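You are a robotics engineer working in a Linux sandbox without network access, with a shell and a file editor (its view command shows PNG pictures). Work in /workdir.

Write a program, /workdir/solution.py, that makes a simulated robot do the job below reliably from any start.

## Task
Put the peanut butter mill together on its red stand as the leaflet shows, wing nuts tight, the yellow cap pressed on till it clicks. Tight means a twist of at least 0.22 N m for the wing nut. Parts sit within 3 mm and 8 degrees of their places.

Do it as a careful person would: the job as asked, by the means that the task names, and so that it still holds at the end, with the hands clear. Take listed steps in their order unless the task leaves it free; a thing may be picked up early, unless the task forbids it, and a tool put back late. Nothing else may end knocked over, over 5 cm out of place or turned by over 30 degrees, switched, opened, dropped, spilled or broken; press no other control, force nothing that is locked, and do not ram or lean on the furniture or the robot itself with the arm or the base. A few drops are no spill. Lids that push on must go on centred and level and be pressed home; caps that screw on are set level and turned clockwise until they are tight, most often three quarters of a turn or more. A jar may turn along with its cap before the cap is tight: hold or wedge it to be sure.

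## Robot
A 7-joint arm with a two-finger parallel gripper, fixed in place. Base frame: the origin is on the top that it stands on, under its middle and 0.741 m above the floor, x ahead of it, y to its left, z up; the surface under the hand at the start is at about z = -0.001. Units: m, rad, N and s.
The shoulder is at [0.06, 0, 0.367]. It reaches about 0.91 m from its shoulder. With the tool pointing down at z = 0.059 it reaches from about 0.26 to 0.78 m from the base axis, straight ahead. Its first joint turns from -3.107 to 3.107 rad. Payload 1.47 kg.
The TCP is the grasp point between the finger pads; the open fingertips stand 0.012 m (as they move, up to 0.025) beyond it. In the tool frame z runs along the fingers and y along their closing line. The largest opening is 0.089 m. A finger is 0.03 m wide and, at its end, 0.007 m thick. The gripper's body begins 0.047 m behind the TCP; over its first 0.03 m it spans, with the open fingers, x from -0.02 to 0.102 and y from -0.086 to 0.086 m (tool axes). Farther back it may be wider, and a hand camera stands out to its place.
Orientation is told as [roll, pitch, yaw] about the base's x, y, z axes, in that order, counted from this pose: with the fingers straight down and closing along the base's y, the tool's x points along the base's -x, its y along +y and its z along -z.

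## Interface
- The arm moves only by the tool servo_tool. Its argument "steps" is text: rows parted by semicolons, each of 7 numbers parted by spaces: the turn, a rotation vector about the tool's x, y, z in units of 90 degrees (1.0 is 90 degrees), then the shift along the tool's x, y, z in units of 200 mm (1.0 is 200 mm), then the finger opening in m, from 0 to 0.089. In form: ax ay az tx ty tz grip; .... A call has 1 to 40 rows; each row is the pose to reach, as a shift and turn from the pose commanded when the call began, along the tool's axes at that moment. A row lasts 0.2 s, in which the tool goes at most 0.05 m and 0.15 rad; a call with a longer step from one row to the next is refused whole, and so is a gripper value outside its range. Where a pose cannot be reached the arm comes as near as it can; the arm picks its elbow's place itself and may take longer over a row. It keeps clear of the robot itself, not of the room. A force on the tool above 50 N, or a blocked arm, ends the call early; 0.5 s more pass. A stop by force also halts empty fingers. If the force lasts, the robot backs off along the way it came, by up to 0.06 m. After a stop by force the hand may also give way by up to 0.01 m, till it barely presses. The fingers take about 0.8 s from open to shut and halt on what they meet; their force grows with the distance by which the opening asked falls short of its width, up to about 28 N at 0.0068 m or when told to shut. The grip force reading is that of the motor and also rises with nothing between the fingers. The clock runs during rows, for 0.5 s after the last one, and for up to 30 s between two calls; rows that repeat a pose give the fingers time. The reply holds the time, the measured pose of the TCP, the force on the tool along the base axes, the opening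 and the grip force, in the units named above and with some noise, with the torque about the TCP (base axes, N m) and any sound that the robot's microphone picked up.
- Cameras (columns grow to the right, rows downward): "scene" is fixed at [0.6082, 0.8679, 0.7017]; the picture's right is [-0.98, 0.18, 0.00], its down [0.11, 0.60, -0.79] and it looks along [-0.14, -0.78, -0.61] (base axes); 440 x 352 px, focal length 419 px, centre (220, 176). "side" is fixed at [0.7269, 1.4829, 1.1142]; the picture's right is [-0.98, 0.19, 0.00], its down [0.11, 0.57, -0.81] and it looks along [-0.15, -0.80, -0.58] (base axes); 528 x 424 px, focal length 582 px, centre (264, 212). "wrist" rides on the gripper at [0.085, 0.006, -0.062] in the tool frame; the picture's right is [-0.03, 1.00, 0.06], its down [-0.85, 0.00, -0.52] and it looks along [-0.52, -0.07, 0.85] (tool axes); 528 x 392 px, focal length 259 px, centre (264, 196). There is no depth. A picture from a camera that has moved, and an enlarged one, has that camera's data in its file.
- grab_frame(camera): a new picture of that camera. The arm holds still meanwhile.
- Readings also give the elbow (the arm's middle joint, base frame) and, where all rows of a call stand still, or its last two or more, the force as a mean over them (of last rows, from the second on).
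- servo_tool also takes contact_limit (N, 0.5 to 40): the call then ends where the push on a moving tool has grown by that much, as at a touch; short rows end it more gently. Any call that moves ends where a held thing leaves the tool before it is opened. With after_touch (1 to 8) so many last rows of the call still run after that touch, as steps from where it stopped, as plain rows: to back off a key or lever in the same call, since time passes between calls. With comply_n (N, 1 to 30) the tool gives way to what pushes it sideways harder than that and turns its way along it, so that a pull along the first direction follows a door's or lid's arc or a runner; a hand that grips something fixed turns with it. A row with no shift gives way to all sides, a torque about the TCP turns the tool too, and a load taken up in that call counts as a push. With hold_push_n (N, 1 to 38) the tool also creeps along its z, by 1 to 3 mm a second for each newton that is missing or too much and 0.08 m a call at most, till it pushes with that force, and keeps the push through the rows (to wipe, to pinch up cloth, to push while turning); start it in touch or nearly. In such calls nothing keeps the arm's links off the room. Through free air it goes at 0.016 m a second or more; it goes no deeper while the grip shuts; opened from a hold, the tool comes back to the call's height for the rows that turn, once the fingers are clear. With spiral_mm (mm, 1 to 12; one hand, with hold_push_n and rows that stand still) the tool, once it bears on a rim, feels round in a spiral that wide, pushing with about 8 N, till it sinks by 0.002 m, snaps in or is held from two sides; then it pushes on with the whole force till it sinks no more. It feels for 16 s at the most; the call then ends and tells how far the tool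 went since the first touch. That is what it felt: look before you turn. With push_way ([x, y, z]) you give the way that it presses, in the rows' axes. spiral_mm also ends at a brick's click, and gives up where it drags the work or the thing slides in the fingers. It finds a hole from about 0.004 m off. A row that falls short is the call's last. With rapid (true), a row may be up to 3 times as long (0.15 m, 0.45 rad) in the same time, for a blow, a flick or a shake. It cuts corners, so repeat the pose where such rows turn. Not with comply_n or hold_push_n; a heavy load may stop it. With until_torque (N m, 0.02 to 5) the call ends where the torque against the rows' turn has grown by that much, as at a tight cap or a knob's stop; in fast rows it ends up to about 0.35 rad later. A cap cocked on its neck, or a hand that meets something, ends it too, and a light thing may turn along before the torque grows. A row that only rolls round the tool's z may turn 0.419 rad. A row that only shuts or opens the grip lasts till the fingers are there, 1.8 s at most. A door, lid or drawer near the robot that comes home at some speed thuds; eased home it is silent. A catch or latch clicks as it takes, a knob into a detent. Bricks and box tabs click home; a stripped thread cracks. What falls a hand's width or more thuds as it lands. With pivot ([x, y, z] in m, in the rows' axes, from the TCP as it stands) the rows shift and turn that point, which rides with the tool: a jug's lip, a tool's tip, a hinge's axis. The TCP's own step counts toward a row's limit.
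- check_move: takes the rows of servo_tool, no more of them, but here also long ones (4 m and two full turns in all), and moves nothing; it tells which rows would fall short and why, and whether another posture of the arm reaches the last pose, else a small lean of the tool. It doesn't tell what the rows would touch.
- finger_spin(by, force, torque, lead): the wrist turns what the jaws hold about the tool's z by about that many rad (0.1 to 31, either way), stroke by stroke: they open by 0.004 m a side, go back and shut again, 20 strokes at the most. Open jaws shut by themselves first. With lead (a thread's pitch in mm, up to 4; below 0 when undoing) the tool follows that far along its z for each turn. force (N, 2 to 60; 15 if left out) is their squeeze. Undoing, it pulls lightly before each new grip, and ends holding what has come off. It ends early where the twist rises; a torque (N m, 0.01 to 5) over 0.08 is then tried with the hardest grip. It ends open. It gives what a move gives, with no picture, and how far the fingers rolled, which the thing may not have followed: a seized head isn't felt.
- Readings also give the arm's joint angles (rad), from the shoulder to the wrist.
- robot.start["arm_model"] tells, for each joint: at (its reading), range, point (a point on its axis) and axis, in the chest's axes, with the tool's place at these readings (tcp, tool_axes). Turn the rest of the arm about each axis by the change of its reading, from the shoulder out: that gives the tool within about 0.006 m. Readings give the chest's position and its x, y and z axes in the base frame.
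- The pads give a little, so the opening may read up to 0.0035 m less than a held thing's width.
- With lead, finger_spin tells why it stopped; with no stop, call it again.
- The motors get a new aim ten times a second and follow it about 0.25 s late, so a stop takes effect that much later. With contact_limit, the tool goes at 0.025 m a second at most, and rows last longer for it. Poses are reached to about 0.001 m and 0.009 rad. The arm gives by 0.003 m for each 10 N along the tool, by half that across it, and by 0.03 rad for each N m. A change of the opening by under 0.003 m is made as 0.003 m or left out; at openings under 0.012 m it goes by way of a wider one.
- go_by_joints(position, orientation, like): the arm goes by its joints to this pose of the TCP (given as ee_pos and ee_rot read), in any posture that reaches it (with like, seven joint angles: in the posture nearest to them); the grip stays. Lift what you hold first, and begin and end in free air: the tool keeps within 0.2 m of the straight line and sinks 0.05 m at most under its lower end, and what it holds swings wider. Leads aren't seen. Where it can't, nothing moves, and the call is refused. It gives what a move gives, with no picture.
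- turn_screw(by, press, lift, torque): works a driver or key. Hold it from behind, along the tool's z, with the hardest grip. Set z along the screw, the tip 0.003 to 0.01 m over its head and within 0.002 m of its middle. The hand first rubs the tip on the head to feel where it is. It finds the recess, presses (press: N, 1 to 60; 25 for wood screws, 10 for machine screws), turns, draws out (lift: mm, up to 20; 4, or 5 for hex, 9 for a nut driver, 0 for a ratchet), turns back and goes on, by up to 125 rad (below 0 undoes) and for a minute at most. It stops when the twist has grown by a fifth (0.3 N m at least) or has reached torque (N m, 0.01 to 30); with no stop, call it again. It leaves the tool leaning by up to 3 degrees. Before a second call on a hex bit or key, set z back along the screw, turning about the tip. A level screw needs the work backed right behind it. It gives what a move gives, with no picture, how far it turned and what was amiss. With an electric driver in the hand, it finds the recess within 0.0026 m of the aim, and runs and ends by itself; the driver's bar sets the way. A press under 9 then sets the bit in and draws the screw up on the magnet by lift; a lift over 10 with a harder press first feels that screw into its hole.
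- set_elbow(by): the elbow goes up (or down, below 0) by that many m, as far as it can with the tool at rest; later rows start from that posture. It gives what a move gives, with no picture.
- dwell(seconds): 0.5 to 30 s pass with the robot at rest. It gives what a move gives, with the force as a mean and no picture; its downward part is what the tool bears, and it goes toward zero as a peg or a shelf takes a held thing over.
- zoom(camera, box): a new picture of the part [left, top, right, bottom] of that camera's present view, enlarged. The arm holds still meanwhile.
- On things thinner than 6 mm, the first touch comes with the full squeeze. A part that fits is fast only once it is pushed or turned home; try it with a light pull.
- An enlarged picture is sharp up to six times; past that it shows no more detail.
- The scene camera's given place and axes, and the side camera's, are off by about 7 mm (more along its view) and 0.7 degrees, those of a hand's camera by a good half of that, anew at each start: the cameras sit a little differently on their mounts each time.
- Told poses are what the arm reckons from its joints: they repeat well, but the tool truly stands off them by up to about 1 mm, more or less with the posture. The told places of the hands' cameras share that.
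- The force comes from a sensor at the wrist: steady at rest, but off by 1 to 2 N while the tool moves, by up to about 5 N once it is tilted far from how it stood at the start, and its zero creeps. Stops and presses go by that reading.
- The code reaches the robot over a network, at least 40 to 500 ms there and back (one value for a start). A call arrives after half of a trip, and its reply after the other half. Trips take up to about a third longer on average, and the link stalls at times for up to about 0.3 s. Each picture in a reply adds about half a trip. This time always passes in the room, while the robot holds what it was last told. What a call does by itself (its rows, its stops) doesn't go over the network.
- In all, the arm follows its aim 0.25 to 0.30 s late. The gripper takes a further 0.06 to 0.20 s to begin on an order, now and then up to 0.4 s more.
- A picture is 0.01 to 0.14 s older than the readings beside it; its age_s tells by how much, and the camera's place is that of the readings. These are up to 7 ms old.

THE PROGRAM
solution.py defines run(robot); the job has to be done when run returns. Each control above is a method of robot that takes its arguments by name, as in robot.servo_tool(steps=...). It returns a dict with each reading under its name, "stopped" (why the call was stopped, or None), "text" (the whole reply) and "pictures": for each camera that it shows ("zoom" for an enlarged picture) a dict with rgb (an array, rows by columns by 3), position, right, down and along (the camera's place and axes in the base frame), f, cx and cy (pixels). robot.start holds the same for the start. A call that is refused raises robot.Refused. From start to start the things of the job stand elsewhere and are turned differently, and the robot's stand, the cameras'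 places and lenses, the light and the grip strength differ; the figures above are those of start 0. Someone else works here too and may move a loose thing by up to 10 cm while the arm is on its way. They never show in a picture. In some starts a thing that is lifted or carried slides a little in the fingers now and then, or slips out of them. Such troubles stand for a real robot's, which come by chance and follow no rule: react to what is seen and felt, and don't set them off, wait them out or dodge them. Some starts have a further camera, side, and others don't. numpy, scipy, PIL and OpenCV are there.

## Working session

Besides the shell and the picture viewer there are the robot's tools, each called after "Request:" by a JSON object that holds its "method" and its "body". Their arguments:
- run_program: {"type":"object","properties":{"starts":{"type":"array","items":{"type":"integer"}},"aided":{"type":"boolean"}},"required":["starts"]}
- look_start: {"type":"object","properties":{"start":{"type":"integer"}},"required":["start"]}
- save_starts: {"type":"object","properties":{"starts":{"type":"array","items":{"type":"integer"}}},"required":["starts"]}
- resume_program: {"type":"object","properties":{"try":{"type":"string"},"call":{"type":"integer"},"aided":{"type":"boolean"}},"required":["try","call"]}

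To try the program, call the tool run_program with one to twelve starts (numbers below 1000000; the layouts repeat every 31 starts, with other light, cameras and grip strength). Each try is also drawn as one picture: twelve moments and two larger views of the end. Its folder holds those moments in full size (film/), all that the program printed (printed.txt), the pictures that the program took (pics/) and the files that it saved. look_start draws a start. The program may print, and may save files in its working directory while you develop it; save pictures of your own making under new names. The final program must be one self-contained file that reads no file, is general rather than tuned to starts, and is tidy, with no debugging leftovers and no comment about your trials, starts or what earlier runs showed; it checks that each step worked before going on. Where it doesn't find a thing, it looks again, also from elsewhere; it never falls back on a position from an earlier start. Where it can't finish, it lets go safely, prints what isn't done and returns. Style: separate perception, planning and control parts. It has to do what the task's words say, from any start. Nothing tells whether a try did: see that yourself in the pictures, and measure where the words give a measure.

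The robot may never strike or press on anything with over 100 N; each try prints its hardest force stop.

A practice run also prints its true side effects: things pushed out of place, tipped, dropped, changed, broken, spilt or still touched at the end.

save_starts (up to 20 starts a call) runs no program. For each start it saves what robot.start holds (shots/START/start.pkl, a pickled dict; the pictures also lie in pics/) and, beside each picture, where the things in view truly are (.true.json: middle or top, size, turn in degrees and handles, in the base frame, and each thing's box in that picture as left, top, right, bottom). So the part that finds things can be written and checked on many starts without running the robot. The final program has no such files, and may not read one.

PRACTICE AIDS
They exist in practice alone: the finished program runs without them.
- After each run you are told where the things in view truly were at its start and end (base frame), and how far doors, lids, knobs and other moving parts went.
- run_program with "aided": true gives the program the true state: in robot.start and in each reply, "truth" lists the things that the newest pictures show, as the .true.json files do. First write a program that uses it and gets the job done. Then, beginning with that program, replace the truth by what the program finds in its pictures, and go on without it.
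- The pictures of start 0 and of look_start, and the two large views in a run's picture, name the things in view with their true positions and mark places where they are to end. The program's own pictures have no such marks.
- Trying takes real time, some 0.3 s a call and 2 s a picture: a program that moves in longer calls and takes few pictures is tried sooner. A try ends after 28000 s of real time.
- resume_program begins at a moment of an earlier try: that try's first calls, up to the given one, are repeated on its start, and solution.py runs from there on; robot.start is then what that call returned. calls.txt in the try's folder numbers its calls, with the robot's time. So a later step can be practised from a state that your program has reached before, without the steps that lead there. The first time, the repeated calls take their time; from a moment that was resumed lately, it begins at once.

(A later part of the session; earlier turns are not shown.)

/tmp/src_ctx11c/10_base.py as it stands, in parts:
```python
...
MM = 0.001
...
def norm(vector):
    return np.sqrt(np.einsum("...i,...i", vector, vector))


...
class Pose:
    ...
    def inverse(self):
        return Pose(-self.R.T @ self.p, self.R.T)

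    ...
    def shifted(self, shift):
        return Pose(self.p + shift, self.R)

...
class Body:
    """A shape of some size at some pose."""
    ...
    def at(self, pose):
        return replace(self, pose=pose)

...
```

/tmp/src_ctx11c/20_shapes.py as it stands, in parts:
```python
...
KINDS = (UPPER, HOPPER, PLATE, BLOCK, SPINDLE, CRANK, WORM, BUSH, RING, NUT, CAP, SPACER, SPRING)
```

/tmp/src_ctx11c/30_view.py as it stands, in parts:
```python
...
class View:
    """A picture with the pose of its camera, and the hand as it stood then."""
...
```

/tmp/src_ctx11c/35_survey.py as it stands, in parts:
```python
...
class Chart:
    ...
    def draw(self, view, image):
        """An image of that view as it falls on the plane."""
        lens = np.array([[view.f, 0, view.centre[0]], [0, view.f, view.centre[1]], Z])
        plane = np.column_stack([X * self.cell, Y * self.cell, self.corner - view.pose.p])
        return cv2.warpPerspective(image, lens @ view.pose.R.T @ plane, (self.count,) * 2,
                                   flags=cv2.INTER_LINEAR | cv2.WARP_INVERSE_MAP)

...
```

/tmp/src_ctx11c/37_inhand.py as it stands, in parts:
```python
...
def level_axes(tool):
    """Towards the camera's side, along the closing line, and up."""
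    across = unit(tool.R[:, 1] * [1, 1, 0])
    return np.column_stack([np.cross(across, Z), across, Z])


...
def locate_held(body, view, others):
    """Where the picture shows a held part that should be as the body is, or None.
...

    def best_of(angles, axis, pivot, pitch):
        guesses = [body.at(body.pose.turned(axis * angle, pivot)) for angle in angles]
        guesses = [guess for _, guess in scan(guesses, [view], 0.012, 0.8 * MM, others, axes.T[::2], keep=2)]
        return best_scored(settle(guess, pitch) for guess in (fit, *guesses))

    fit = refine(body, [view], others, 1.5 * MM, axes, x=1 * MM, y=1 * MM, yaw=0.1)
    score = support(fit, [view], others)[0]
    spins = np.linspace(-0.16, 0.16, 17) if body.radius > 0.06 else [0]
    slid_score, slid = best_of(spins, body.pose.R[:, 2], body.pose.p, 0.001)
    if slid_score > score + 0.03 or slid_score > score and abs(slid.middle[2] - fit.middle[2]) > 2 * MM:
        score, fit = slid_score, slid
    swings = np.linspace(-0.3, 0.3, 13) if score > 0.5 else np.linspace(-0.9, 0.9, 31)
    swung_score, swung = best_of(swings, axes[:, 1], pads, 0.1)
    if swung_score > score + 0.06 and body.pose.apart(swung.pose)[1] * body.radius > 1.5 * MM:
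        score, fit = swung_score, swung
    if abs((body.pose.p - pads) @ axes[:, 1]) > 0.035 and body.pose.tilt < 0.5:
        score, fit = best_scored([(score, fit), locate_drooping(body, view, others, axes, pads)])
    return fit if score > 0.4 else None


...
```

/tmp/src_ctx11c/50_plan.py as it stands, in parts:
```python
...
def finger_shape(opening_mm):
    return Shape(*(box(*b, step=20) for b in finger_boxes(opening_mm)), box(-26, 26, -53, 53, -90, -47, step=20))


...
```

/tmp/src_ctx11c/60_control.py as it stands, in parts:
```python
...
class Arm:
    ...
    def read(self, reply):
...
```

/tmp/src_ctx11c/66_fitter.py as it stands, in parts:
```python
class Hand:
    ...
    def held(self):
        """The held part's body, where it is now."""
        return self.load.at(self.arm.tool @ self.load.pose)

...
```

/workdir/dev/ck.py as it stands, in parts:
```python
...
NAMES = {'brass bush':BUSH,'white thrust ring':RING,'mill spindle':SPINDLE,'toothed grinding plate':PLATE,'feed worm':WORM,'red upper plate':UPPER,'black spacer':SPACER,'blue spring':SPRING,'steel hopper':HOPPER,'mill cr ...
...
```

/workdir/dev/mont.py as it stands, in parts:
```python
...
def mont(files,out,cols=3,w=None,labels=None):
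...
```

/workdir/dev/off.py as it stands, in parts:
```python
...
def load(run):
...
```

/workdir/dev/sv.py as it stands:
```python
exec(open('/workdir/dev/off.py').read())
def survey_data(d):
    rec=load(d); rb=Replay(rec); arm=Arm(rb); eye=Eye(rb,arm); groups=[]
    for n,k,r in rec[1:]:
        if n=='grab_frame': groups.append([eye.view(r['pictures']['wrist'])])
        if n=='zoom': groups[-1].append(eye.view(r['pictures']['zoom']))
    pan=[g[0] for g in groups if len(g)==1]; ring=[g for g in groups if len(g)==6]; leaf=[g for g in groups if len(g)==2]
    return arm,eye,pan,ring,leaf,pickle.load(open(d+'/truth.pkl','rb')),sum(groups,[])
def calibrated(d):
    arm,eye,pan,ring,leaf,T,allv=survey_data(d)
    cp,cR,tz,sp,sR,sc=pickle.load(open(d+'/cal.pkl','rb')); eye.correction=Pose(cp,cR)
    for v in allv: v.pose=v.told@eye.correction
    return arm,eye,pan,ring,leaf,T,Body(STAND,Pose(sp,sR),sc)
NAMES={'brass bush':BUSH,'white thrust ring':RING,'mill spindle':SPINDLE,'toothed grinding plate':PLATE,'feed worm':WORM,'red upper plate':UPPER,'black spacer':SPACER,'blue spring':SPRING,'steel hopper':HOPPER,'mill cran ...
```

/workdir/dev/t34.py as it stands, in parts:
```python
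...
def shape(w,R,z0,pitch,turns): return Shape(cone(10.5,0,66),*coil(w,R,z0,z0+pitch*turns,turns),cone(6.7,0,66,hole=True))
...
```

View /tmp/m466.png

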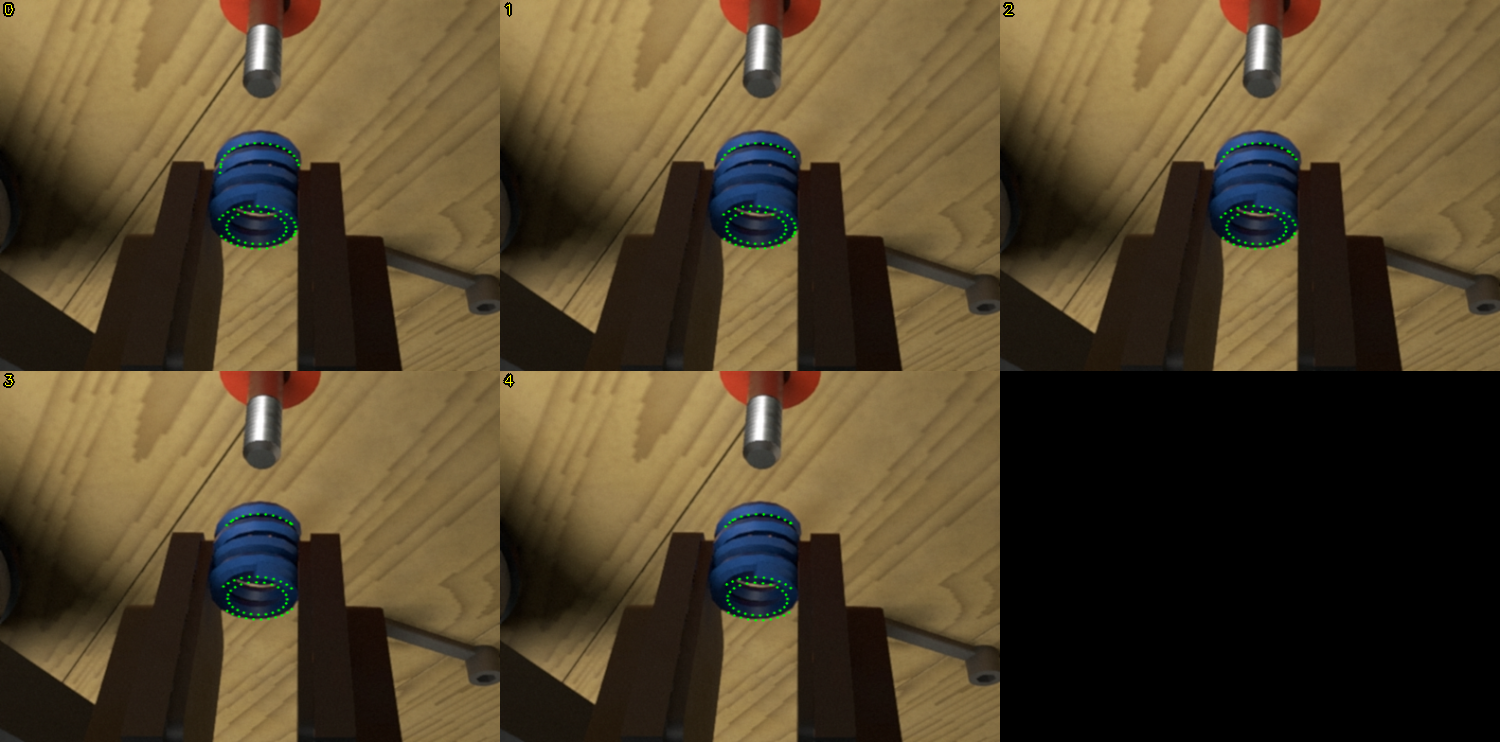

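```bash
cd /workdir && grep -n -B2 -A6 "SPRING = \|SPACER = " src/20_shapes.py; sed -n 1,140p src/20_shapes.py; ls runs/*/held.pkl | wc -l; ls runs/*/rec.pkl | wc -l; grep -l "held.pkl" dev/*.py
```

```text
101-WORM = Kind("feed worm", Shape(cone(10.5, 0, 66, sharp=(0, 1)), cone(16, 4, 38, sharp=(0, 0), step=40),
102-                               hex_bore(66)), HEX, rests(0, 93), side_looks=tuple(map(worm_shape, circle(10))))
103:SPACER = Kind("black spacer", Shape(cone(9, 0, 17.9), *bore(4.5, 17.9)), 0, rests(0, 90), 2,
104-              lightness=(-9, -0.3), warmth=(-0.05, 9))
105-UPPER = Kind("upper plate", upper_shape(), np.pi, rests(0, 180))
106:SPRING = Kind("blue spring", Shape(cone(6.7, 0, 1.6, 7.85, sharp=(0, 0), step=9), cone(7.85, 1.6, 14.7, sharp=(1, 0)),
107-                                   cone(7.85, 14.7, 15.7, 7.3, sharp=(0, 1)), cone(5.55, -1, 15.7, hole=True)),
108-              0, rests(0, 90), 2, warmth=(-9, -0.1))
109-NUT = Kind("wing nut", nut_shape(), np.pi, rests(90, 0, 121) + rests(90, roll=19) + rests(90, roll=-19), 2,
110-           warmth=(-0.1, 0.6))
111-HOPPER = Kind("hopper", Shape(cone(21.3, 0, 11), cone(26.5, 11, 14.1), cone(21.3, 14, 16, sharp=(0, 0)),
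112-                              cone(21.3, 16, 47, 50, sharp=(0, 0)), cone(50, 47, 59),
# =============================================================================
# The shapes of the things (mm, at full size; z up from each one's foot)
# =============================================================================

STUD_X, BOWL_FLOOR = 72.3, 66.0
ON_EDGE = Pose(R=turn(X * np.pi / 2))
SIDEWAYS = Pose(R=np.column_stack([Y, Z, X]))


def stand_shape():
    solids = [box(-83, 83, -60.5, 60.5, 0, 10, step=4), cone(32, 10, 59, 25, sharp=(0, 0), step=30),
              cone(57, 59, 96, sharp=(0, 1)), cone(52, 66, 96, hole=True),
              cone(10.4, 65, 66, 11.4, hole=True), cone(10.4, 35, 67, hole=True, sharp=(0, 0)),
              box(-14.5, 14.5, -59, -42, 66, 99, hole=True, sharp=False),
              prism([(-86, 49), (-53, 60), (-54, 65.5), (-87, 53)], -15, 15, SIDEWAYS, sharp=False)]
    for side in (-1, 1):
        stud = (side * STUD_X, 0)
        solids += [box(*sorted((side * 54, side * 84.3)), -11, 11, 68, 80, step=4),
                   cone(4, 80, 135, at=stud, sharp=(0, 0)), cone(4, 135, 136, 3, at=stud, sharp=(0, 1)),
                   prism([(-86, 50), (-54, 61), (-58, 78.5), (-90.5, 67.5)],
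                         *sorted((side * 14.5, side * 18)), SIDEWAYS, step=3)]
        solids += [cone(6, 10, 15, at=(side * 68.3, y), sharp=(0, 0), step=9) for y in (-45.6, 45.6)]
    return Shape(*solids)


def nut_shape():
    wing = np.array([(7.5, 2), (12.3, 3.8), (18.6, 12.6), (18.6, 20.3), (14.3, 21.6), (7.5, 9.6)])
    return Shape(cone(8.5, 0, 10.8, step=1), prism(wing, -2, 2, ON_EDGE, step=1),
                 prism(wing[::-1] * [-1, 1], -2, 2, ON_EDGE, step=1), cone(4.4, 0, 10.8, hole=True))


def upper_shape():
    solids = [cone(46, 0, 8.9), cone(26, 8.9, 25.4), cone(21.85, 0, 25.4, hole=True)]
    for side in (-1, 1):
        eye = (side * STUD_X, 0)
        solids += [box(*sorted((side * 44, side * 66)), -8.5, 8.5, 0.3, 8.4),
                   cone(11.9, 0, 8.9, at=eye), cone(4.55, -1, 8.9, at=eye, hole=True)]
    return Shape(*solids)


def worm_shape(phase):
    return Shape(cone(10.5, 0, 66), *coil(2.7, 13.5, 4.5, 38.8, 2.5, phase), cone(6.7, 0, 66, hole=True))


def bore(radius, top):
    """A round hole with a bevel at its top."""
    return cone(radius, -1, top + 1, hole=True), cone(radius, top - 1, top, radius + 1.05, hole=True)


def hex_bore(top):
    return hexagon(12.7, -1, top, hole=True, step=0.8)


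def rests(*tilts, roll=0):
    """The axes of a thing that is rolled about its own axis and then tilted about x (degrees)."""
    return tuple(turn(X * np.radians(tilt)) @ turn(Z * np.radians(roll)) for tilt in tilts)


@dataclass(frozen=True, eq=False)
class Kind:
    """A kind of loose thing.

    It looks the same after a turn by period about its axis (0 if round). It may rest
    in any of the postures, the usual one first. Its lightness and warmth, as colour()
    gives them, lie within the given bounds. If it has side looks, it looks like one of those
    shapes while it lies on its side. With one end propped up on something, it lies near one of the slants.
    """
    name: str
    shape: Shape
    period: float
    postures: tuple
    count: int = 1
    lightness: tuple = (-9, 9)
    warmth: tuple = (-9, 9)
    side_looks: tuple = ()
    slants: tuple = ()

    def resting(self, place, rotation, scale):
        """This thing with its middle over a place on a level surface."""
        body = Body(self.shape, Pose(R=rotation), scale)
        return body.at(body.pose.shifted(place - body.ground))


STAND = stand_shape()
LEAFLET = Shape(prism([(-95, 0), (96, 0), (53, 265.5)], -210, 210, SIDEWAYS, step=8))
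WALL = Shape(box(-1000, 1000, 110, 130, 0, 1000, step=30))
CAMERA_POST = np.array([-90, 165, 0]) * MM
ROBOT_BASE = Shape(box(-138, 137, -130, 218, 64, 100, step=6), cone(120, -10, 64, step=30),
                   cone(66, 100, 112, at=(60, 0), step=30), cone(55, 112, 300, at=(60, 0), step=30))

HEX = np.pi / 3
BUSH = Kind("brass bush", Shape(cone(10, 0, 21.7), cone(16, 21.7, 30.7), *bore(6.2, 30.7)),
            0, rests(0, 74.5, 180), warmth=(0.3, 9))
RING = Kind("white ring", Shape(cone(16, 0, 8), *bore(6.55, 8)), 0, rests(0, 90),
            lightness=(-0.2, 9), warmth=(-9, 0.35))
SPINDLE = Kind("spindle", Shape(cone(5.9, 0, 36), cone(11.7, 36, 41), hexagon(12, 41, 144.2, step=2.5),
                                cone(4.5, 144.2, 158.8, sharp=(0, 1)), cone(4.5, 158.8, 160.4, 2.9, sharp=(0, 1))),
               HEX, rests(93), slants=rests(50, 58, 66, 74, 82, 100, 107, 114, 122, 130))
BLOCK = Kind("spindle block", Shape(box(-37.5, 37.5, -37.5, 37.5, 0, 41, step=3)), np.pi / 2, rests(0))
PLATE = Kind("toothed plate", Shape(cone(42, 0, 8.7), cone(14, 8.7, 21.2), hex_bore(21.2)), HEX, rests(0, 180))
WORM = Kind("feed worm", Shape(cone(10.5, 0, 66, sharp=(0, 1)), cone(16, 4, 38, sharp=(0, 0), step=40),
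                               hex_bore(66)), HEX, rests(0, 93), side_looks=tuple(map(worm_shape, circle(10))))
SPACER = Kind("black spacer", Shape(cone(9, 0, 17.9), *bore(4.5, 17.9)), 0, rests(0, 90), 2,
              lightness=(-9, -0.3), warmth=(-0.05, 9))
UPPER = Kind("upper plate", upper_shape(), np.pi, rests(0, 180))
SPRING = Kind("blue spring", Shape(cone(6.7, 0, 1.6, 7.85, sharp=(0, 0), step=9), cone(7.85, 1.6, 14.7, sharp=(1, 0)),
                                   cone(7.85, 14.7, 15.7, 7.3, sharp=(0, 1)), cone(5.55, -1, 15.7, hole=True)),
              0, rests(0, 90), 2, warmth=(-9, -0.1))
NUT = Kind("wing nut", nut_shape(), np.pi, rests(90, 0, 121) + rests(90, roll=19) + rests(90, roll=-19), 2,
           warmth=(-0.1, 0.6))
HOPPER = Kind("hopper", Shape(cone(21.3, 0, 11), cone(26.5, 11, 14.1), cone(21.3, 14, 16, sharp=(0, 0)),
                              cone(21.3, 16, 47, 50, sharp=(0, 0)), cone(50, 47, 59),
                              cone(18.3, -1, 17, hole=True, sharp=(0, 0)), cone(18.3, 16.3, 47.5, 47.5, hole=True),
                              cone(47.5, 47.5, 59, hole=True, sharp=(0, 1))), 0, rests(0, 58.6, 180))
CRANK = Kind("crank", Shape(cone(12.5, 0, 20), hex_bore(20), box(9, 110, -7.3, 7.3, 0, 7, step=2.5),
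                            cone(11, 7, 53, 12.3, at=(103, 0), sharp=(0, 1), step=2.5),
                            cone(12.3, 53, 60, 5, at=(103, 0), sharp=(0, 0), step=9)),
             2 * np.pi, rests(0, 90, -90))
CAP = Kind("yellow cap", Shape(cone(11.45, 0, 13), cone(11.45, 13, 16, 8.5, sharp=(0, 1)),
                               cone(5, 0, 12.5, hole=True)),
           0, rests(0, 90, 180), lightness=(-0.2, 9), warmth=(0.3, 9))
KINDS = (UPPER, HOPPER, PLATE, BLOCK, SPINDLE, CRANK, WORM, BUSH, RING, NUT, CAP, SPACER, SPRING)


69
100
dev/e13.py
dev/t20.py
dev/t24.py
dev/t48.py
dev/t60.py
```

```bash
cd /workdir && cat dev/t48.py; echo ------; cat dev/t60.py; nproc; ls runs/*/held.pkl | tr '\n' ' ' | sed 's#runs/##g; s#/held.pkl##g'
```

```text
exec(open('/workdir/dev/sv.py').read())
out=[]
for d in sorted(glob.glob('runs/*')):
    if not all(os.path.exists(d+'/'+f) for f in('held.pkl','rec.pkl')) or not glob.glob(d+'/ck_*.pkl'): continue
    H=[]
    with open(d+'/held.pkl','rb') as f:
        while True:
            try: H.append(pickle.load(f))
            except EOFError: break
    H=[h for h in H if h[1]=='hopper']
    if not H: continue
    c=pickle.load(open(sorted(glob.glob(d+'/ck_*.pkl'))[0],'rb'))
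    if not os.path.exists(d+'/ck_0.pkl'): continue
    rec=[]
    with open(d+'/rec.pkl','rb') as f:
        while True:
            try: rec.append(pickle.load(f))
            except EOFError: break
    for n,_,p,R,s in H:
        if n>=len(rec) or rec[n][0]!='zoom': continue
        r=rec[n][2]; T=[t for t in r.get('truth') or () if t['name']=='steel hopper']
        if T: out.append((d[5:],n,p,R,s,r['pictures']['zoom'],c['corr'],c['mount'],r.get('grip_width',rec[n-1][2]['grip_width']),T[0]))
pickle.dump(out,open('/tmp/hop.pkl','wb')); print(len(out),out[0][-1])
------
exec(open('/workdir/dev/off.py').read()); exec(open('/workdir/dev/ck.py').read())
def old(host, view, others):
    guesses = host, scan([host], [view], 3.5 * MM, 0.6 * MM, others)[0][1]
    fits = [refine(guess, [view], others, 1.2 * MM, x=1 * MM, y=1 * MM) for guess in guesses]
    scores = [support(fit, [view], others)[0] - 20 * norm(fit.pose.p - host.pose.p) for fit in fits]
    return (fits[np.argmax(scores)].pose.p - host.pose.p) * (max(scores) > 0.45)
cnt=0
for d in sorted(glob.glob('runs/0[34]*_start*/ck_14.pkl'))[int(sys.argv[1])::2]:
    d=os.path.dirname(d); L=open(d+'/out.txt').read().splitlines(); want={}; k=None
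    for i,l in enumerate(L):
        if l.startswith('====='): k=int(l.split()[1])
        if l.startswith('host') and (m:=re.match(r'  \[(\d+)\] zoom',L[i-1])): want[int(m[1])]=k
    H={}; f=open(d+'/held.pkl','rb')
    try:
        while 1: h=pickle.load(f); H[h[0]]=h
    except EOFError: pass
    f=open(d+'/rec.pkl','rb'); w=0
    for n in range(max(want)+1):
        r=pickle.load(f)[2]; w=r.get('grip_width',w)
        if n in want and n-1 in H:
            k=want[n]; step=STEPS[k]; c=pickle.load(open(f'{d}/ck_{k}.pkl','rb')); scene,model,mount=restore_scene(c)
            p=r['pictures']['zoom']; p['rgb']=cv2.imdecode(p['rgb'],1); v=View(p,Pose(*c['corr'])); v.hand=Body(finger_shape(round(w/MM)),v.told@Pose(*c['mount']).inverse())
            host=scene.of_kind(SPINDLE)[0].body if step.entry==SPINDLE_TOP else scene.stand; h=H[n-1]
            others=[b for b in scene.bodies() if b is not host]+[Body(step.kind.shape,Pose(h[2],h[3]),h[4])]
            a,b=old(host,v,others),locate_host(host,v,others); cnt+=1
            if norm(a-b)>0.0003 or (k==14 and not b.any()): print(d,k,mm(a),mm(b),[round(support(host.at(host.pose.shifted(s)),[v],others)[0],2) for s in (a,b)],flush=True)
print(cnt)
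2
019_start44 019_start48 019_start56 019_start61 020_start44 021_start44 022_start44 023_start44 024_start44 025_start51 025_start53 025_start62 025_start67 025_start79 025_start92 028_start62 028_start63 028_start65 028_start66 028_start67 028_start92 030_start64 030_start68 030_start69 030_start70 030_start71 030_start72 031_start73 031_start74 032_start75 032_start76 032_start77 032_start78 032_start80 032_start81 033_start82 033_start83 033_start84 033_start85 034_start86 034_start87 034_start88 034_start89 034_start90 034_start91 035_start108 035_start113 035_start114 035_start115 035_start116 035_start118 037_start102 037_start106 037_start112 037_start149 040_start206 040_start209 040_start210 041_start147 041_start150 041_start151 041_start152 041_start153 041_start154 044_start316 045_start316 049_start316 050_start316 052_start450 
```

```bash
cd /workdir && python - <<'EOF'
import glob,re,numpy as np
rows=[]
for f in sorted(glob.glob('runs/*/out.txt')):
    k=None
    for l in open(f):
        if '=====' in l: k=' '.join(l.split('=====')[1].split()[1:-2])
        if 'inhand True' in l:
            br=re.findall(r'\[([^\]]*)\]',l.split('inhand')[1])
            try: a=[np.array(b.split(),float) for b in br]
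            except: continue
            if len(a)>=3 and np.linalg.norm(a[0])>2.5: rows.append((k,f[5:-8],a))
for k,f,a in sorted(rows,key=lambda r:(str(r[0]),r[1])):
    if k in('blue spring','black spacer','white ring','yellow cap','wing nut','brass bush'): print(k,f,*a)
EOF
```

```text
black spacer 028_start62 [-0.5  0.5  2.4] [-0.  -0.   0.3] [0.87 0.71] [ 1.1 -0.1  0.5]
blue spring 025_start53 [ 2.4  0.8 -2.5] [ 0.  -0.   0.2] [0.69 0.85] [3.3 1.  4.6]
blue spring 025_start62 [-2.  -0.3  3.2] [-0. -0. -0.] [0.62 0.86] [-0.8 -1.5  0.8]
blue spring 025_start67 [ 2.3  0.3 -1.3] [-0. -0.  0.] [0.7 1. ] [2.7 1.2 2.7]
blue spring 025_start67 [-2.3 -0.3  3. ] [-0.   0.  -0.1] [0.64 0.88] [-1.  -0.1 -1.3]
blue spring 025_start67 [-2.8 -0.2  2.4] [-0.  -0.   0.1] [0.49 0.67] [-3.6 -1.9 -4. ]
blue spring 025_start67 [ 4.1  0.4 -4.2] [ 0.2 -4.   1.7] [0.56 0.67] [ 0.1 -0.5  0.5]
blue spring 025_start92 [ 3.1  0.  -1.5] [-0.  0. -0.] [0.7 1. ] [ 1.  -1.1  2. ]
blue spring 025_start92 [ 3.3  0.1 -2.6] [ 0.  0. -0.] [0.7  0.93] [ 4.4 -3.3  3.7]
blue spring 028_start66 [-2.5  0.6  3.4] [-0. -0. -0.] [0.59 0.88] [-0.4 -2.4 -3.5]
blue spring 030_start68 [ 4.7 -0.2 -5.6] [ 0.  -0.  -0.2] [0.77 1.  ] [-0.8 -4.4  5.3]
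blue spring 030_start69 [ 5.3 -0.  -6.1] [-0. -0.  0.] [0.78 0.94] [-4.  -1.   6.6]
blue spring 031_start73 [ 8.7  0.3 -0.6] [-0.  -0.   0.1] [0.73 0.77] [ 7.5 -7.1  1.8]
blue spring 031_start73 [-1.4  0.2  2.1] [ 0. -0. -0.] [0.73 0.86] [-0.   0.4 -0.9]
blue spring 031_start74 [ 3.4  0.2 -3.7] [ 0.  0. -0.] [0.82 0.87] [4.2 0.6 3.6]
blue spring 032_start81 [ 3.5  0.  -3.1] [-0.  0.  0.] [0.67 1.  ] [2.7 0.  4.1]
blue spring 033_start85 [-2.6  0.2  2.8] [-0.  -0.   0.1] [0.77 0.9 ] [-0.6 -0.8 -2. ]
blue spring 034_start86 [ 1.9  0.2 -1.7] [0.  0.  0.1] [0.79 1.  ] [ 0.5 -0.8  1.4]
blue spring 034_start88 [-2.5  0.4  2.7] [-0.   0.   0.3] [0.64 0.87] [-2.5 -1.  -1.6]
blue spring 041_start147 [-1.9  0.2  2.8] [-0.  -0.   0.1] [0.77 0.9 ] [-1.7 -0.5 -2.1]
wing nut 025_start92 [ 3.3 -0.5 -1.4] [ -0.3 -30.6  -1. ] [0.85 1.  ] [ 0.4 -0.2 -0.2]
wing nut 025_start92 [ 6.1 -0.7  0.2] [ -0.8 -40.1  -2.4] [0.5 1. ] [-0.3  0.8 -1.1]
wing nut 025_start92 [ 2.7 -0.5 -3.1] [ 0.2  9.6 -2.1] [0.63 1.  ] [-0.7 -0.3  0.1]
wing nut 025_start92 [ 9.4 -0.6  5.9] [ -0.4 -49.4  -0.9] [0.41 1.  ] [-1.2  3.4 -6. ]
wing nut 025_start92 [ 7.2 -0.2 -4.9] [ 0.  18.3  0.3] [0.68 1.  ] [-1.1 -1.  -0.5]
wing nut 030_start64 [2.5 0.2 0. ] [-0.   0.   0.3] [0.74 1.  ] [ 0.5 -2.2 -0.5]
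wing nut 030_start64 [-3.8 -0.2 -1.8] [ 0.1  4.3 -0.9] [0.81 0.88] [-0.1 -0.7  0.2]
wing nut 030_start64 [-2.2  0.1  2.9] [-0.   0.  -0.2] [0.76 1.  ] [0.5 0.4 0.2]
wing nut 030_start72 [-1.1  0.6  5. ] [-0.  -9.9  0.3] [0.77 1.  ] [0.4 0.4 0.1]
wing nut 030_start72 [-5.1  0.1  6. ] [ 0.  -0.  -0.1] [0.75 1.  ] [ 0.7  0.1 -0.1]
wing nut 030_start72 [-4.6  0.8  4.4] [ 0.  -0.   0.3] [0.81 1.  ] [-0.5  0.4  0.1]
wing nut 030_start72 [-0.9  0.5  6.8] [ -0.  -17.4  -0.2] [0.76 1.  ] [0.4 0.5 0.4]
wing nut 030_start72 [-8.8  0.4  7.2] [-0.   0.   0.3] [0.81 1.  ] [-0.4 -0.1  0.1]
wing nut 030_start72 [-4.9  0.1  4.9] [-0. -0. -1.] [0.74 1.  ] [-0.5 -0.3 -0.5]
wing nut 030_start72 [-3.5  0.6  4.6] [-0.1 -5.2  0.2] [0.76 1.  ] [ 0.5 -0.   0.1]
wing nut 030_start72 [-5.3  0.6  4.8] [-0.   0.   0.3] [0.82 1.  ] [0.  0.7 0.2]
wing nut 030_start72 [-1.3  0.5  7.1] [ -0.1 -17.7  -0.5] [0.77 1.  ] [0.1 0.2 0.4]
wing nut 030_start72 [-7.9  0.4  7.1] [-0.   0.   0.3] [0.82 1.  ] [0.5 0.2 0.5]
wing nut 030_start72 [-2.6  0.5  7.4] [  0.  -12.8   0. ] [0.8 1. ] [-0.1  0.4  0.7]
wing nut 030_start72 [-6.3  0.3  6.1] [-0. -0.  0.] [0.81 1.  ] [0.7 0.1 0.4]
wing nut 030_start72 [-2.2 -0.   4.9] [ 0.1 -9.5  0.8] [0.76 1.  ] [0.8 0.4 0. ]
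wing nut 030_start72 [-0.9  0.6  6.7] [  0.  -13.1   0.1] [0.79 1.  ] [-0.1  0.1  0.2]
wing nut 030_start72 [-5.5  0.4  4.8] [0. 0. 0.] [0.82 1.  ] [ 0.8  0.7 -0.1]
wing nut 030_start72 [-2.3  0.   1.3] [ 0.2  6.5 -0.9] [0.75 1.  ] [ 0.4 -0.1 -0.5]
wing nut 030_start72 [-1.4  0.8  5.9] [ -0.  -17.9   0.2] [0.77 1.  ] [-0.3  0.2  0.3]
wing nut 030_start72 [-0.5  0.6 10.6] [  0.1 -20.2   0.9] [0.8 1. ] [0.6 0.3 0.4]
wing nut 030_start72 [-7.7  0.9  6.4] [ 0.  -0.  -0.3] [0.82 1.  ] [-0.3  0.2  0.2]
wing nut 030_start72 [-1.4  0.2  6.9] [  0.  -17.1   0.4] [0.77 1.  ] [0.7 0.5 0.5]
wing nut 030_start72 [-8.2  0.9  7.2] [0.  0.  0.3] [0.81 1.  ] [-0.2  0.2  0.1]
wing nut 030_start72 [ 5.4 -0.5  1.4] [ -0.1 -16.7  -0.7] [0.8 1. ] [0.9 0.  0.1]
wing nut 030_start72 [-7.6  1.   6.8] [-0.  -0.   0.1] [0.83 1.  ] [ 0.2  0.5 -0.3]
wing nut 032_start81 [-10.6   0.2  -0.7] [-0.3 22.6  1.6] [0.88 1.  ] [ 0.3 -0.2  0.7]
yellow cap 031_start73 [-1.7  0.4  1.9] [0.  0.  0.2] [0.77 0.92] [ 0.1  0.1 -0.6]
```

```bash
cd /workdir && cat > dev/t64.py <<'EOF'
exec(open('/workdir/dev/off.py').read()); exec(open('/workdir/dev/ck.py').read())
out=[]
for d in sorted(glob.glob('runs/*')):
    if not all(os.path.exists(d+'/'+f) for f in('held.pkl','rec.pkl','ck_0.pkl')): continue
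    H={}
    with open(d+'/held.pkl','rb') as f:
        while True:
            try: h=pickle.load(f); H[h[0]]=h
            except EOFError: break
    c=pickle.load(open(d+'/ck_0.pkl','rb')); w=0; last=None
    with open(d+'/rec.pkl','rb') as f:
        for n in range(max(H)+1):
            try: name,_,r=pickle.load(f)
            except EOFError: break
            if not isinstance(r,dict): continue
            w=r.get('grip_width',w)
            if name=='go_by_joints': last=None
            if n in H and name=='zoom':
                _,k,p,R,s=H[n]; T=[t for t in r.get('truth') or () if t['name'] in NAMES and NAMES[t['name']].name==k and norm(np.array(t['centre'])-p)<0.09]
                if T: out.append(dict(run=d[5:],n=n,kind=k,p=p,R=R,s=s,pic=r['pictures']['zoom'],corr=c['corr'],mount=c['mount'],w=w,truth=min(T,key=lambda t:norm(np.array(t['centre'])-p)),first=last is None))
                last=n
pickle.dump(out,open('/tmp/heldall.pkl','wb')); print(len(out))
EOF
time python dev/t64.py
cat > dev/hd.py <<'EOF'
exec(open('/workdir/dev/off.py').read())
D=pickle.load(open('/tmp/heldall.pkl','rb')); KN={k.name:k for k in KINDS}
def case(c):
    p=dict(c['pic']); p['rgb']=cv2.imdecode(p['rgb'],1); v=View(p,Pose(*c['corr'])); v.hand=Body(finger_shape(round(c['w']/MM)),v.told@Pose(*c['mount']).inverse())
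    return Body(KN[c['kind']].shape,Pose(c['p'],c['R']),c['s']),v,np.array(c['truth']['centre'])
EOF
python - <<'EOF'
exec(open('/workdir/dev/hd.py').read())
for k in KN:
    E=[]
    for c in D:
        if c['kind']==k and c['first']:
            b,v,t=case(c); E.append([*((t-b.middle)@level_axes(v.hand.pose)*1000),c['truth']['tilt']])
    if E:
        E=np.array(E); m=np.median(E,0); print(k,len(E),'median',m,'mad',np.median(abs(E-m),0)); 
        if KN[k].shape.radius<0.03: print(E[norm((E-m)[:,:3])>2].round(1).tolist())
EOF
```

```text
1078
upper plate 68 median [ 0.03  0.1  -0.13  0.  ] mad [0.45 0.36 0.67 0.  ]
hopper 54 median [-0.46 -0.18 -0.    0.  ] mad [0.53 0.65 0.57 0.  ]
toothed plate 67 median [-0.09 -0.12 -0.16  0.  ] mad [0.37 0.33 0.61 0.  ]
spindle 59 median [ 0.08 -0.13 -0.06  0.  ] mad [0.54 0.32 0.51 0.  ]
crank 54 median [ 0.09  0.14 -0.11  0.  ] mad [0.34 0.3  0.47 0.  ]
feed worm 64 median [-0.04 -0.02 -0.05  0.  ] mad [0.51 0.31 0.54 0.  ]
brass bush 66 median [-0.26 -0.04  0.14  0.  ] mad [0.57 0.34 0.51 0.  ]
[[-1.9, -0.1, 1.6, 1.0], [1.4, -1.0, -0.5, 0.0], [0.3, 2.0, 0.6, 0.0], [0.4, -0.3, -2.7, 0.0]]
white ring 60 median [0.06 0.05 0.19 0.  ] mad [0.46 0.35 0.39 0.  ]
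[[-2.4, 0.4, 0.6, 0.0], [-2.3, -0.5, 0.6, 0.0]]
wing nut 142 median [-0.11  0.   -0.04  0.  ] mad [0.64 0.39 0.46 0.  ]
[[-1.9, -0.0, -3.1, 30.0], [-1.5, -0.4, -3.4, 31.0], [2.4, -0.4, -1.5, 120.0], [-2.3, -0.8, -4.2, 31.0], [6.5, -0.3, -2.8, 120.0], [-1.6, -0.3, 3.1, 95.0], [-4.6, 0.1, 4.5, 10.0], [-8.5, 0.2, 7.3, 17.0], [-5.8, 0.1, 4.9, 5.0], [-8.4, 0.6, 7.6, 17.0], [-6.8, 0.8, 6.5, 19.0], [-6.5, 0.5, 4.8, 22.0], [-7.7, 0.5, 6.5, 31.0], [-0.5, -0.8, -20.8, 0.0], [-8.1, 0.7, 7.2, 16.0], [-8.2, 0.8, 6.5, 16.0], [-6.6, 0.6, -0.8, 22.0], [-2.0, -1.2, 1.5, 0.0], [0.0, 1.3, -1.8, 0.0], [0.3, -1.1, -1.7, 0.0], [-1.0, 1.0, -2.0, 1.0]]
yellow cap 53 median [-0.13 -0.07  0.26  0.  ] mad [0.35 0.33 0.45 0.  ]
[[1.7, -1.0, -0.6, 0.0], [-1.8, 0.3, 1.3, 0.0], [0.0, -0.1, 2.3, 0.0]]
black spacer 120 median [ 0.02 -0.13  0.12  0.  ] mad [0.43 0.31 0.49 0.  ]
[[-1.3, 0.4, 2.6, 0.0], [0.0, -0.5, 2.9, 1.0], [0.2, -0.7, -2.3, 156.0], [-0.8, 1.2, 1.7, 0.0], [-2.0, -0.3, 0.4, 0.0]]
blue spring 122 median [ 0.15 -0.03  0.39  0.  ] mad [0.63 0.41 0.56 0.  ]
[[1.3, -1.0, -1.3, 0.0], [-0.5, 0.3, 3.4, 0.0], [-4.0, -0.4, 2.7, 0.0], [1.5, -1.1, -0.9, 0.0], [-5.6, -0.6, 4.1, 5.0], [1.1, -0.2, -1.4, 0.0], [2.3, 0.2, -1.0, 0.0], [-1.7, -0.1, 1.2, 0.0], [1.8, -0.9, -0.5, 0.0], [-1.8, 0.1, 1.4, 0.0], [2.0, -0.9, 0.9, 0.0]]
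real	0m4.520s
user	0m2.308s
sys	0m2.016s
```

```bash
cd /workdir && cat > dev/t65.py <<'EOF'
exec(open('/workdir/dev/hd.py').read())
import inspect
src=open('src/37_inhand.py').read().replace("    spins = np","    LOG['fit']=score,fit\n    spins = np").replace("    if slid_score >","    LOG['slid']=slid_score,slid\n    if slid_score >").replace("    if swung_score >","    LOG['swung']=swung_score,swung\n    if swung_score >")
exec(src); out=[]
for i,c in list(enumerate(D))[int(sys.argv[1])::2]:
    b,v,t=case(c); LOG={}; ax=level_axes(v.hand.pose); f=locate_held(b,v,[]) or b; LOG['res']=0,f
    out.append(dict(i=i,kind=c['kind'],first=c['first'],prior=(t-b.middle)@ax*1000,**{k:(s,(x.middle-b.middle)@ax*1000,(t-x.middle)@ax*1000,np.degrees(x.pose.tilt)) for k,(s,x) in LOG.items()}))
pickle.dump(out,open(f'/tmp/t65_{sys.argv[1]}.pkl','wb'))
EOF
export OMP_NUM_THREADS=1 OPENBLAS_NUM_THREADS=1; time (python dev/t65.py 0 & python dev/t65.py 1; wait)
```

```text
real	3m11.554s
user	6m14.232s
sys	0m0.647s
```

```bash
cd /workdir && cat > dev/t66.py <<'EOF'
exec(open('/workdir/dev/hd.py').read())
R=sorted(pickle.load(open('/tmp/t65_0.pkl','rb'))+pickle.load(open('/tmp/t65_1.pkl','rb')),key=lambda r:(r['kind'],r['i']))
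np.set_printoptions(precision=1)
for r in R:
    e0,e1=norm(r['fit'][2][:2]),norm(r['res'][2][:2]); c=D[r['i']]
    if abs(e0-e1)>1.2 and not (c['run']=='030_start72' and r['kind']=='wing nut'):
        print(r['kind'][-6:],r['i'],'BAD ' if e1>e0 else 'good','%.1f>%.1f'%(e0,e1),'s %.2f %.2f %.2f'%(r['fit'][0],r['slid'][0],r['swung'][0]),r['res'][1],'tilt',round(r['res'][3]),c['truth']['tilt'])
for k in KN:
    E=np.array([[norm(r[n][2][:2]) for n in('fit','res')]+[norm(r['prior'][:2])] for r in R if r['kind']==k])
    if len(E): print(k,len(E),np.percentile(E,[50,90,100],axis=0).T.round(1).tolist())
EOF
python dev/t66.py
```

```text
spacer 107 good 2.9>0.7 s 0.77 0.81 0.81 [-0.8 -0.1  2.1] tilt 0 0
spacer 441 good 2.3>0.1 s 0.70 0.75 0.75 [-1.   1.2  1.8] tilt 0 0
spring 92 good 3.9>2.5 s 0.76 0.81 0.83 [-0.6 -0.1  1.3] tilt 0 0
spring 93 good 4.0>2.1 s 0.77 0.84 0.83 [-1.1 -0.3  1.6] tilt 0 1
spring 94 good 3.8>2.1 s 0.80 0.84 0.81 [-0.6 -0.3  1.4] tilt 0 1
spring 129 good 3.7>0.4 s 0.65 0.75 0.79 [-3.8  0.1  2.9] tilt 0 0
spring 130 good 3.4>0.3 s 0.65 0.75 0.77 [-3.8 -0.4  2.8] tilt 0 0
spring 133 BAD  1.2>10.5 s 0.38 0.37 0.49 [-9.3 -0.4 -1.3] tilt 42 1
spring 134 BAD  3.6>12.3 s 0.38 0.46 0.45 [-8.2  0.  -4.1] tilt 0 0
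spring 137 BAD  3.9>11.0 s 0.36 0.40 0.48 [-7.3 -0.2 -2.8] tilt 38 0
spring 169 good 6.0>1.6 s 0.69 0.71 0.76 [-7.1 -0.2  4.3] tilt 0 5
spring 246 BAD  0.8>2.4 s 0.53 0.59 0.60 [-2.5  0.6  3.4] tilt 0 0
spring 248 BAD  1.1>2.7 s 0.69 0.75 0.79 [ 2.  -0.1 -1.3] tilt 90 90
spring 330 BAD  1.0>4.5 s 0.62 0.77 0.78 [ 4.7 -0.2 -5.6] tilt 0 0
spring 345 BAD  1.5>4.2 s 0.66 0.78 0.82 [ 5.3 -0.  -6.1] tilt 0 0
spring 443 BAD  2.5>10.4 s 0.45 0.73 0.67 [ 8.7  0.3 -0.6] tilt 0 0
spring 444 good 2.3>0.4 s 0.63 0.73 0.73 [-1.4  0.2  2.1] tilt 0 0
spring 461 BAD  0.7>4.3 s 0.75 0.82 0.82 [ 3.4  0.2 -3.7] tilt 0 0
spring 546 BAD  0.3>2.7 s 0.64 0.67 0.68 [ 3.5  0.  -3.1] tilt 0 0
spring 661 BAD  0.9>2.7 s 0.53 0.64 0.63 [-2.5  0.4  2.7] tilt 0 0
spring 1071 BAD  1.1>2.5 s 0.61 0.65 0.65 [-0.9 -0.3  0.8] tilt 0 0
d worm 43 BAD  0.8>2.3 s 0.26 0.68 0.70 [ 1.6 -0.1 -5.2] tilt 0 1
d worm 371 good 2.4>0.5 s 0.56 0.70 0.88 [-1.7 -0.  -3.2] tilt 1 1
hopper 99 good 2.3>0.4 s 0.25 0.44 0.52 [-2.3 -1.9 -1.9] tilt 6 6
hopper 333 good 2.5>0.5 s 0.26 0.42 0.47 [-3.  -1.1 -1.9] tilt 5 6
hopper 613 good 4.7>1.2 s 0.33 0.71 0.81 [-3.7  0.   5.8] tilt 0 1
hopper 631 good 3.2>1.7 s 0.37 0.52 0.54 [-3.7 -2.1  4.1] tilt 6 4
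hopper 632 good 5.9>1.6 s 0.45 0.61 0.61 [ 3.8 -1.8 -6.2] tilt 3 5
hopper 728 good 2.9>0.2 s 0.43 0.71 0.91 [-3.2  0.9  1.7] tilt 4 4
hopper 746 good 2.6>1.1 s 0.68 0.77 0.78 [ 0.6 -0.7 -3.2] tilt 4 4
hopper 762 good 3.8>1.3 s 0.58 0.65 0.66 [ 2.2  1.2 -5.5] tilt 6 6
hopper 778 good 3.6>0.1 s 0.33 0.54 0.57 [-3.6  1.2  1.3] tilt 4 4
hopper 779 good 1.9>0.2 s 0.59 0.64 0.85 [ 1.3  1.9 -1.6] tilt 7 7
hopper 795 good 2.8>0.3 s 0.40 0.51 0.69 [-3.3 -0.9  2.2] tilt 3 3
hopper 923 good 1.9>0.6 s 0.56 0.89 0.89 [-1.3 -1.3  3.3] tilt 0 3
hopper 960 good 2.8>1.0 s 0.45 0.82 0.76 [-2.8 -1.2  3.4] tilt 3 4
hopper 961 good 3.1>1.6 s 0.80 0.82 0.82 [-0.2 -1.5 -2.4] tilt 3 4
hopper 962 good 2.7>0.7 s 0.67 0.74 0.75 [ 0.7 -1.8 -0. ] tilt 4 5
hopper 964 good 2.9>1.2 s 0.68 0.66 0.68 [ 1.  -1.4  0.1] tilt 4 5
pindle 537 BAD  0.3>1.9 s 0.68 0.72 0.71 [-1.9 -0.4  3.2] tilt 0 0
pindle 575 BAD  0.5>2.4 s 0.40 0.48 0.55 [ 1.9 -0.2  3.1] tilt 1 1
pindle 768 BAD  0.4>1.6 s 0.73 0.78 0.78 [-0.9 -0.1  3.2] tilt 0 0
pindle 784 BAD  0.5>2.0 s 0.70 0.75 0.76 [-1.9 -0.   3.1] tilt 0 0
 plate 599 BAD  2.5>4.7 s 0.23 0.43 0.46 [ 3.1 -0.5 -7.5] tilt 0 0
 plate 47 good 5.1>0.4 s 0.16 0.31 0.53 [-5.5  0.4 -3.3] tilt 41 41
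 plate 49 good 5.1>0.1 s 0.18 0.24 0.54 [-5.1  0.3 -7.3] tilt 29 29
 plate 50 good 4.8>0.9 s 0.12 0.30 0.46 [-4.9  0.1 -1.2] tilt 40 40
 plate 191 BAD  2.1>4.1 s 0.43 0.55 0.56 [ 4.5 -0.7 -3.1] tilt 0 10
 plate 192 good 2.5>0.6 s 0.27 0.48 0.48 [  2.5   0.6 -14.3] tilt 0 10
ng nut 173 good 1.9>0.4 s 0.29 0.31 0.85 [-2.2 -0.4 -2.9] tilt 31 30
ng nut 176 good 2.4>0.7 s 0.50 0.53 0.63 [ 1.7 -0.2 -1.6] tilt 120 120
ng nut 180 good 6.0>1.5 s 0.43 0.58 0.68 [ 5.  -0.2 -2.3] tilt 121 120
ng nut 312 good 3.2>0.3 s 0.57 0.65 0.74 [-3.9 -0.1 -1.9] tilt 1 4
ng nut 314 good 1.6>0.3 s 0.77 0.83 0.83 [-0.4  0.1 -1.6] tilt 0 0
ng nut 548 good 6.2>0.4 s 0.21 0.35 0.88 [-6.7  0.3 -1.4] tilt 23 22
ow cap 451 good 2.5>0.1 s 0.66 0.77 0.77 [-1.7  0.4  1.9] tilt 0 0
upper plate 83 [[0.8, 1.5, 5.1], [0.7, 1.3, 4.1], [0.7, 1.4, 5.4]]
hopper 73 [[1.1, 2.9, 5.9], [0.7, 1.3, 1.7], [1.1, 3.1, 5.8]]
toothed plate 92 [[0.7, 1.0, 2.5], [0.7, 1.0, 4.7], [0.7, 1.1, 2.2]]
spindle 61 [[0.7, 1.5, 1.8], [0.8, 1.7, 2.4], [0.7, 1.5, 1.8]]
crank 59 [[0.7, 1.5, 2.4], [0.7, 1.5, 2.2], [0.7, 1.5, 2.0]]
feed worm 77 [[0.9, 2.0, 2.8], [0.9, 2.0, 3.0], [0.8, 1.6, 3.8]]
brass bush 68 [[0.9, 1.5, 2.5], [0.9, 1.4, 2.5], [0.8, 1.3, 2.0]]
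white ring 60 [[0.7, 1.4, 2.4], [0.7, 1.4, 2.4], [0.7, 1.4, 2.5]]
wing nut 179 [[0.9, 4.8, 9.7], [0.8, 2.7, 9.4], [0.9, 4.7, 9.0]]
yellow cap 54 [[0.8, 1.5, 2.5], [0.7, 1.5, 2.1], [0.6, 1.7, 1.9]]
black spacer 128 [[0.8, 1.6, 2.9], [0.8, 1.5, 2.5], [0.7, 1.4, 2.0]]
blue spring 144 [[1.0, 2.5, 6.0], [1.0, 2.7, 12.3], [1.0, 2.6, 5.6]]
```

```bash
cd /workdir && python - <<'EOF'
exec(open('/workdir/dev/hd.py').read())
ims=[]
for i in (133,137,330,345,443,461,546,661,246,129,169,92):
    b,v,t=case(D[i]); v.rgb=np.uint8(255*(v.rgb/255)**.6); ims.append(draw([b.at(b.pose.shifted(t-b.middle))],v,size=380,pad=40)); print(i,D[i]['run'],D[i]['n'],end='; ')
mont(ims,'/tmp/m466.png',4,380)
EOF
grep -n -A14 "^def coil" src/10_base.py; grep -n -A75 "^class Shape" src/10_base.py
```

```text
133 025_start67 309; 137 025_start67 361; 330 030_start68 315; 345 030_start69 247; 443 031_start73 422; 461 031_start74 459; 546 032_start81 242; 661 034_start88 278; 246 028_start66 273; 129 025_start67 273; 169 025_start92 322; 92 025_start53 336; 191:def coil(wire, radius, z0, z1, turns, phase):
192-    """The pieces of a right-handed coil about z, from the radius of its wire and of its turns (mm)."""
193-    shares = np.linspace(0, 1, round(12 * turns) + 1)
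194-    knots = radius * towards(phase + 2 * np.pi * turns * shares) + np.outer(z0 + shares * (z1 - z0), Z)
195-    return [cone(wire, 0, norm(b - a), frame=Pose(a, between(Z, unit(b - a))), sharp=(0, 0))
196-            for a, b in zip(knots, knots[1:])]
197-
198-
199-def prism(corners, z0, z1, frame=Pose(), hole=False, sharp=True, step=1.5):
200-    """A convex polygon (mm, anticlockwise) drawn out along the z of its frame (mm)."""
201-    corners = np.c_[np.array(corners, float), np.zeros(len(corners))]
202-    sides = np.roll(corners, -1, 0) - corners
203-    normals = np.vstack([unit(np.cross(sides, Z)), Z, -Z])
204-    offsets = np.r_[(normals[:-2] * corners).sum(1), z1, -z0]
205-    lines = [(c + z * Z, s) for c, s in zip(corners, sides) for z in (z0, z1)]
231:class Shape:
232-    """A union of convex solids, less its holes."""
233-
234-    def __init__(self, *solids):
235-        self.pieces = [s for s in solids if not s.hole]
236-        self.holes = [s for s in solids if s.hole]
237-        creases = np.vstack([s.creases for s in solids])
238-        real = self.on_surface(creases)
239-        self.creases = creases[real]
240-        self.tangents = np.vstack([s.tangents for s in solids])[real]
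241-        skin = np.vstack([s.skin for s in solids])
242-        backed = np.maximum(self.depth(skin + 0.5 * MM * Z), self.depth(skin - 0.5 * MM * Z)) > -0.3 * MM
243-        skin = skin[self.on_surface(skin) & backed]
244-        self.low, self.high = skin.min(0), skin.max(0)
245-        self.skin = skin[np.unique(np.round(skin / (2 * MM)), axis=0, return_index=True)[1]]
246-        self.middle = (self.low + self.high) / 2
247-        self.radius = norm(skin - self.middle).max()
248-
249-    def depth(self, points):
250-        """How far inside the points lie; below 0 outside."""
251-        depth = np.max([s.depth(points) for s in self.pieces], 0)
252-        for hole in self.holes:
253-            depth = np.minimum(depth, -hole.depth(points))
254-        return depth
255-
256-    def on_surface(self, points):
257-        return np.abs(self.depth(points)) < 0.2 * MM
258-
259-    def edges(self, eye):
260-        """Points and tangents of the creases and of the outline as seen from the eye."""
261-        points, tangents = [np.zeros((0, 3))], [np.zeros((0, 3))]
262-        for frame, r0, slope, z0, z1, step in (s.lathe for s in self.pieces if s.lathe):
263-            away = frame.local(eye / MM)
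264-            cosine = (r0 + slope * (away[2] - z0)) / max(norm(away[:2]), 1e-6)
265-            if abs(cosine) < 0.97:
266-                outs = towards(heading(away) + np.array([-1, 1]) * np.arccos(cosine))
267-                lines = (slope * outs + Z) * (z1 - z0)
268-                shares = spaced(norm(lines[0]), step)[:, None, None]
269-                points.append(frame.apply(r0 * outs + z0 * Z + shares * lines).reshape(-1, 3) * MM)
270-                tangents.append(np.tile(unit(lines) @ frame.R.T, (len(shares), 1)))
271-        points, tangents = np.vstack(points), np.vstack(tangents)
272-        real = self.on_surface(points)
273-        return np.vstack([self.creases, points[real]]), np.vstack([self.tangents, tangents[real]])
274-
275-    def hides(self, points, eye):
276-        """Which of the points this shape hides from the eye."""
277-        rays = eye - points
278-        first, directions = 0.3 * MM / norm(rays), unit(rays)
279-        hidden = np.zeros(len(points), bool)
280-        for piece in self.pieces:
281-            near = np.flatnonzero(passing(piece, directions, eye) & ~hidden)
282-            if not len(near):
283-                continue
284-            enter, leave = piece.span(points[near], rays[near])
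285-            enter, leave = np.maximum(enter, first[near]), np.minimum(leave, 1.0)
286-            near, enter, leave = (values[enter < leave] for values in (near, enter, leave))
287-            gaps = [hole.span(points[near], rays[near]) for hole in self.holes
288-                    if len(near) and norm(hole.middle - piece.middle) < hole.radius + piece.radius]
289-            for start, end in gaps * min(len(gaps), 3):
290-                enter = np.where((start <= enter) & (enter < end), end, enter)
291-            hidden[near] = enter < leave
292-        return hidden
293-
294-
295-@dataclass(frozen=True, eq=False)
296-class Body:
297-    """A shape of some size at some pose."""
298-    shape: Shape
299-    pose: Pose
300-    scale: float = 1.0
301-
302-    def at(self, pose):
303-        return replace(self, pose=pose)
304-
305-    def point(self, *mm):
306-        return self.pose.apply(np.array(mm) * MM * self.scale)
```

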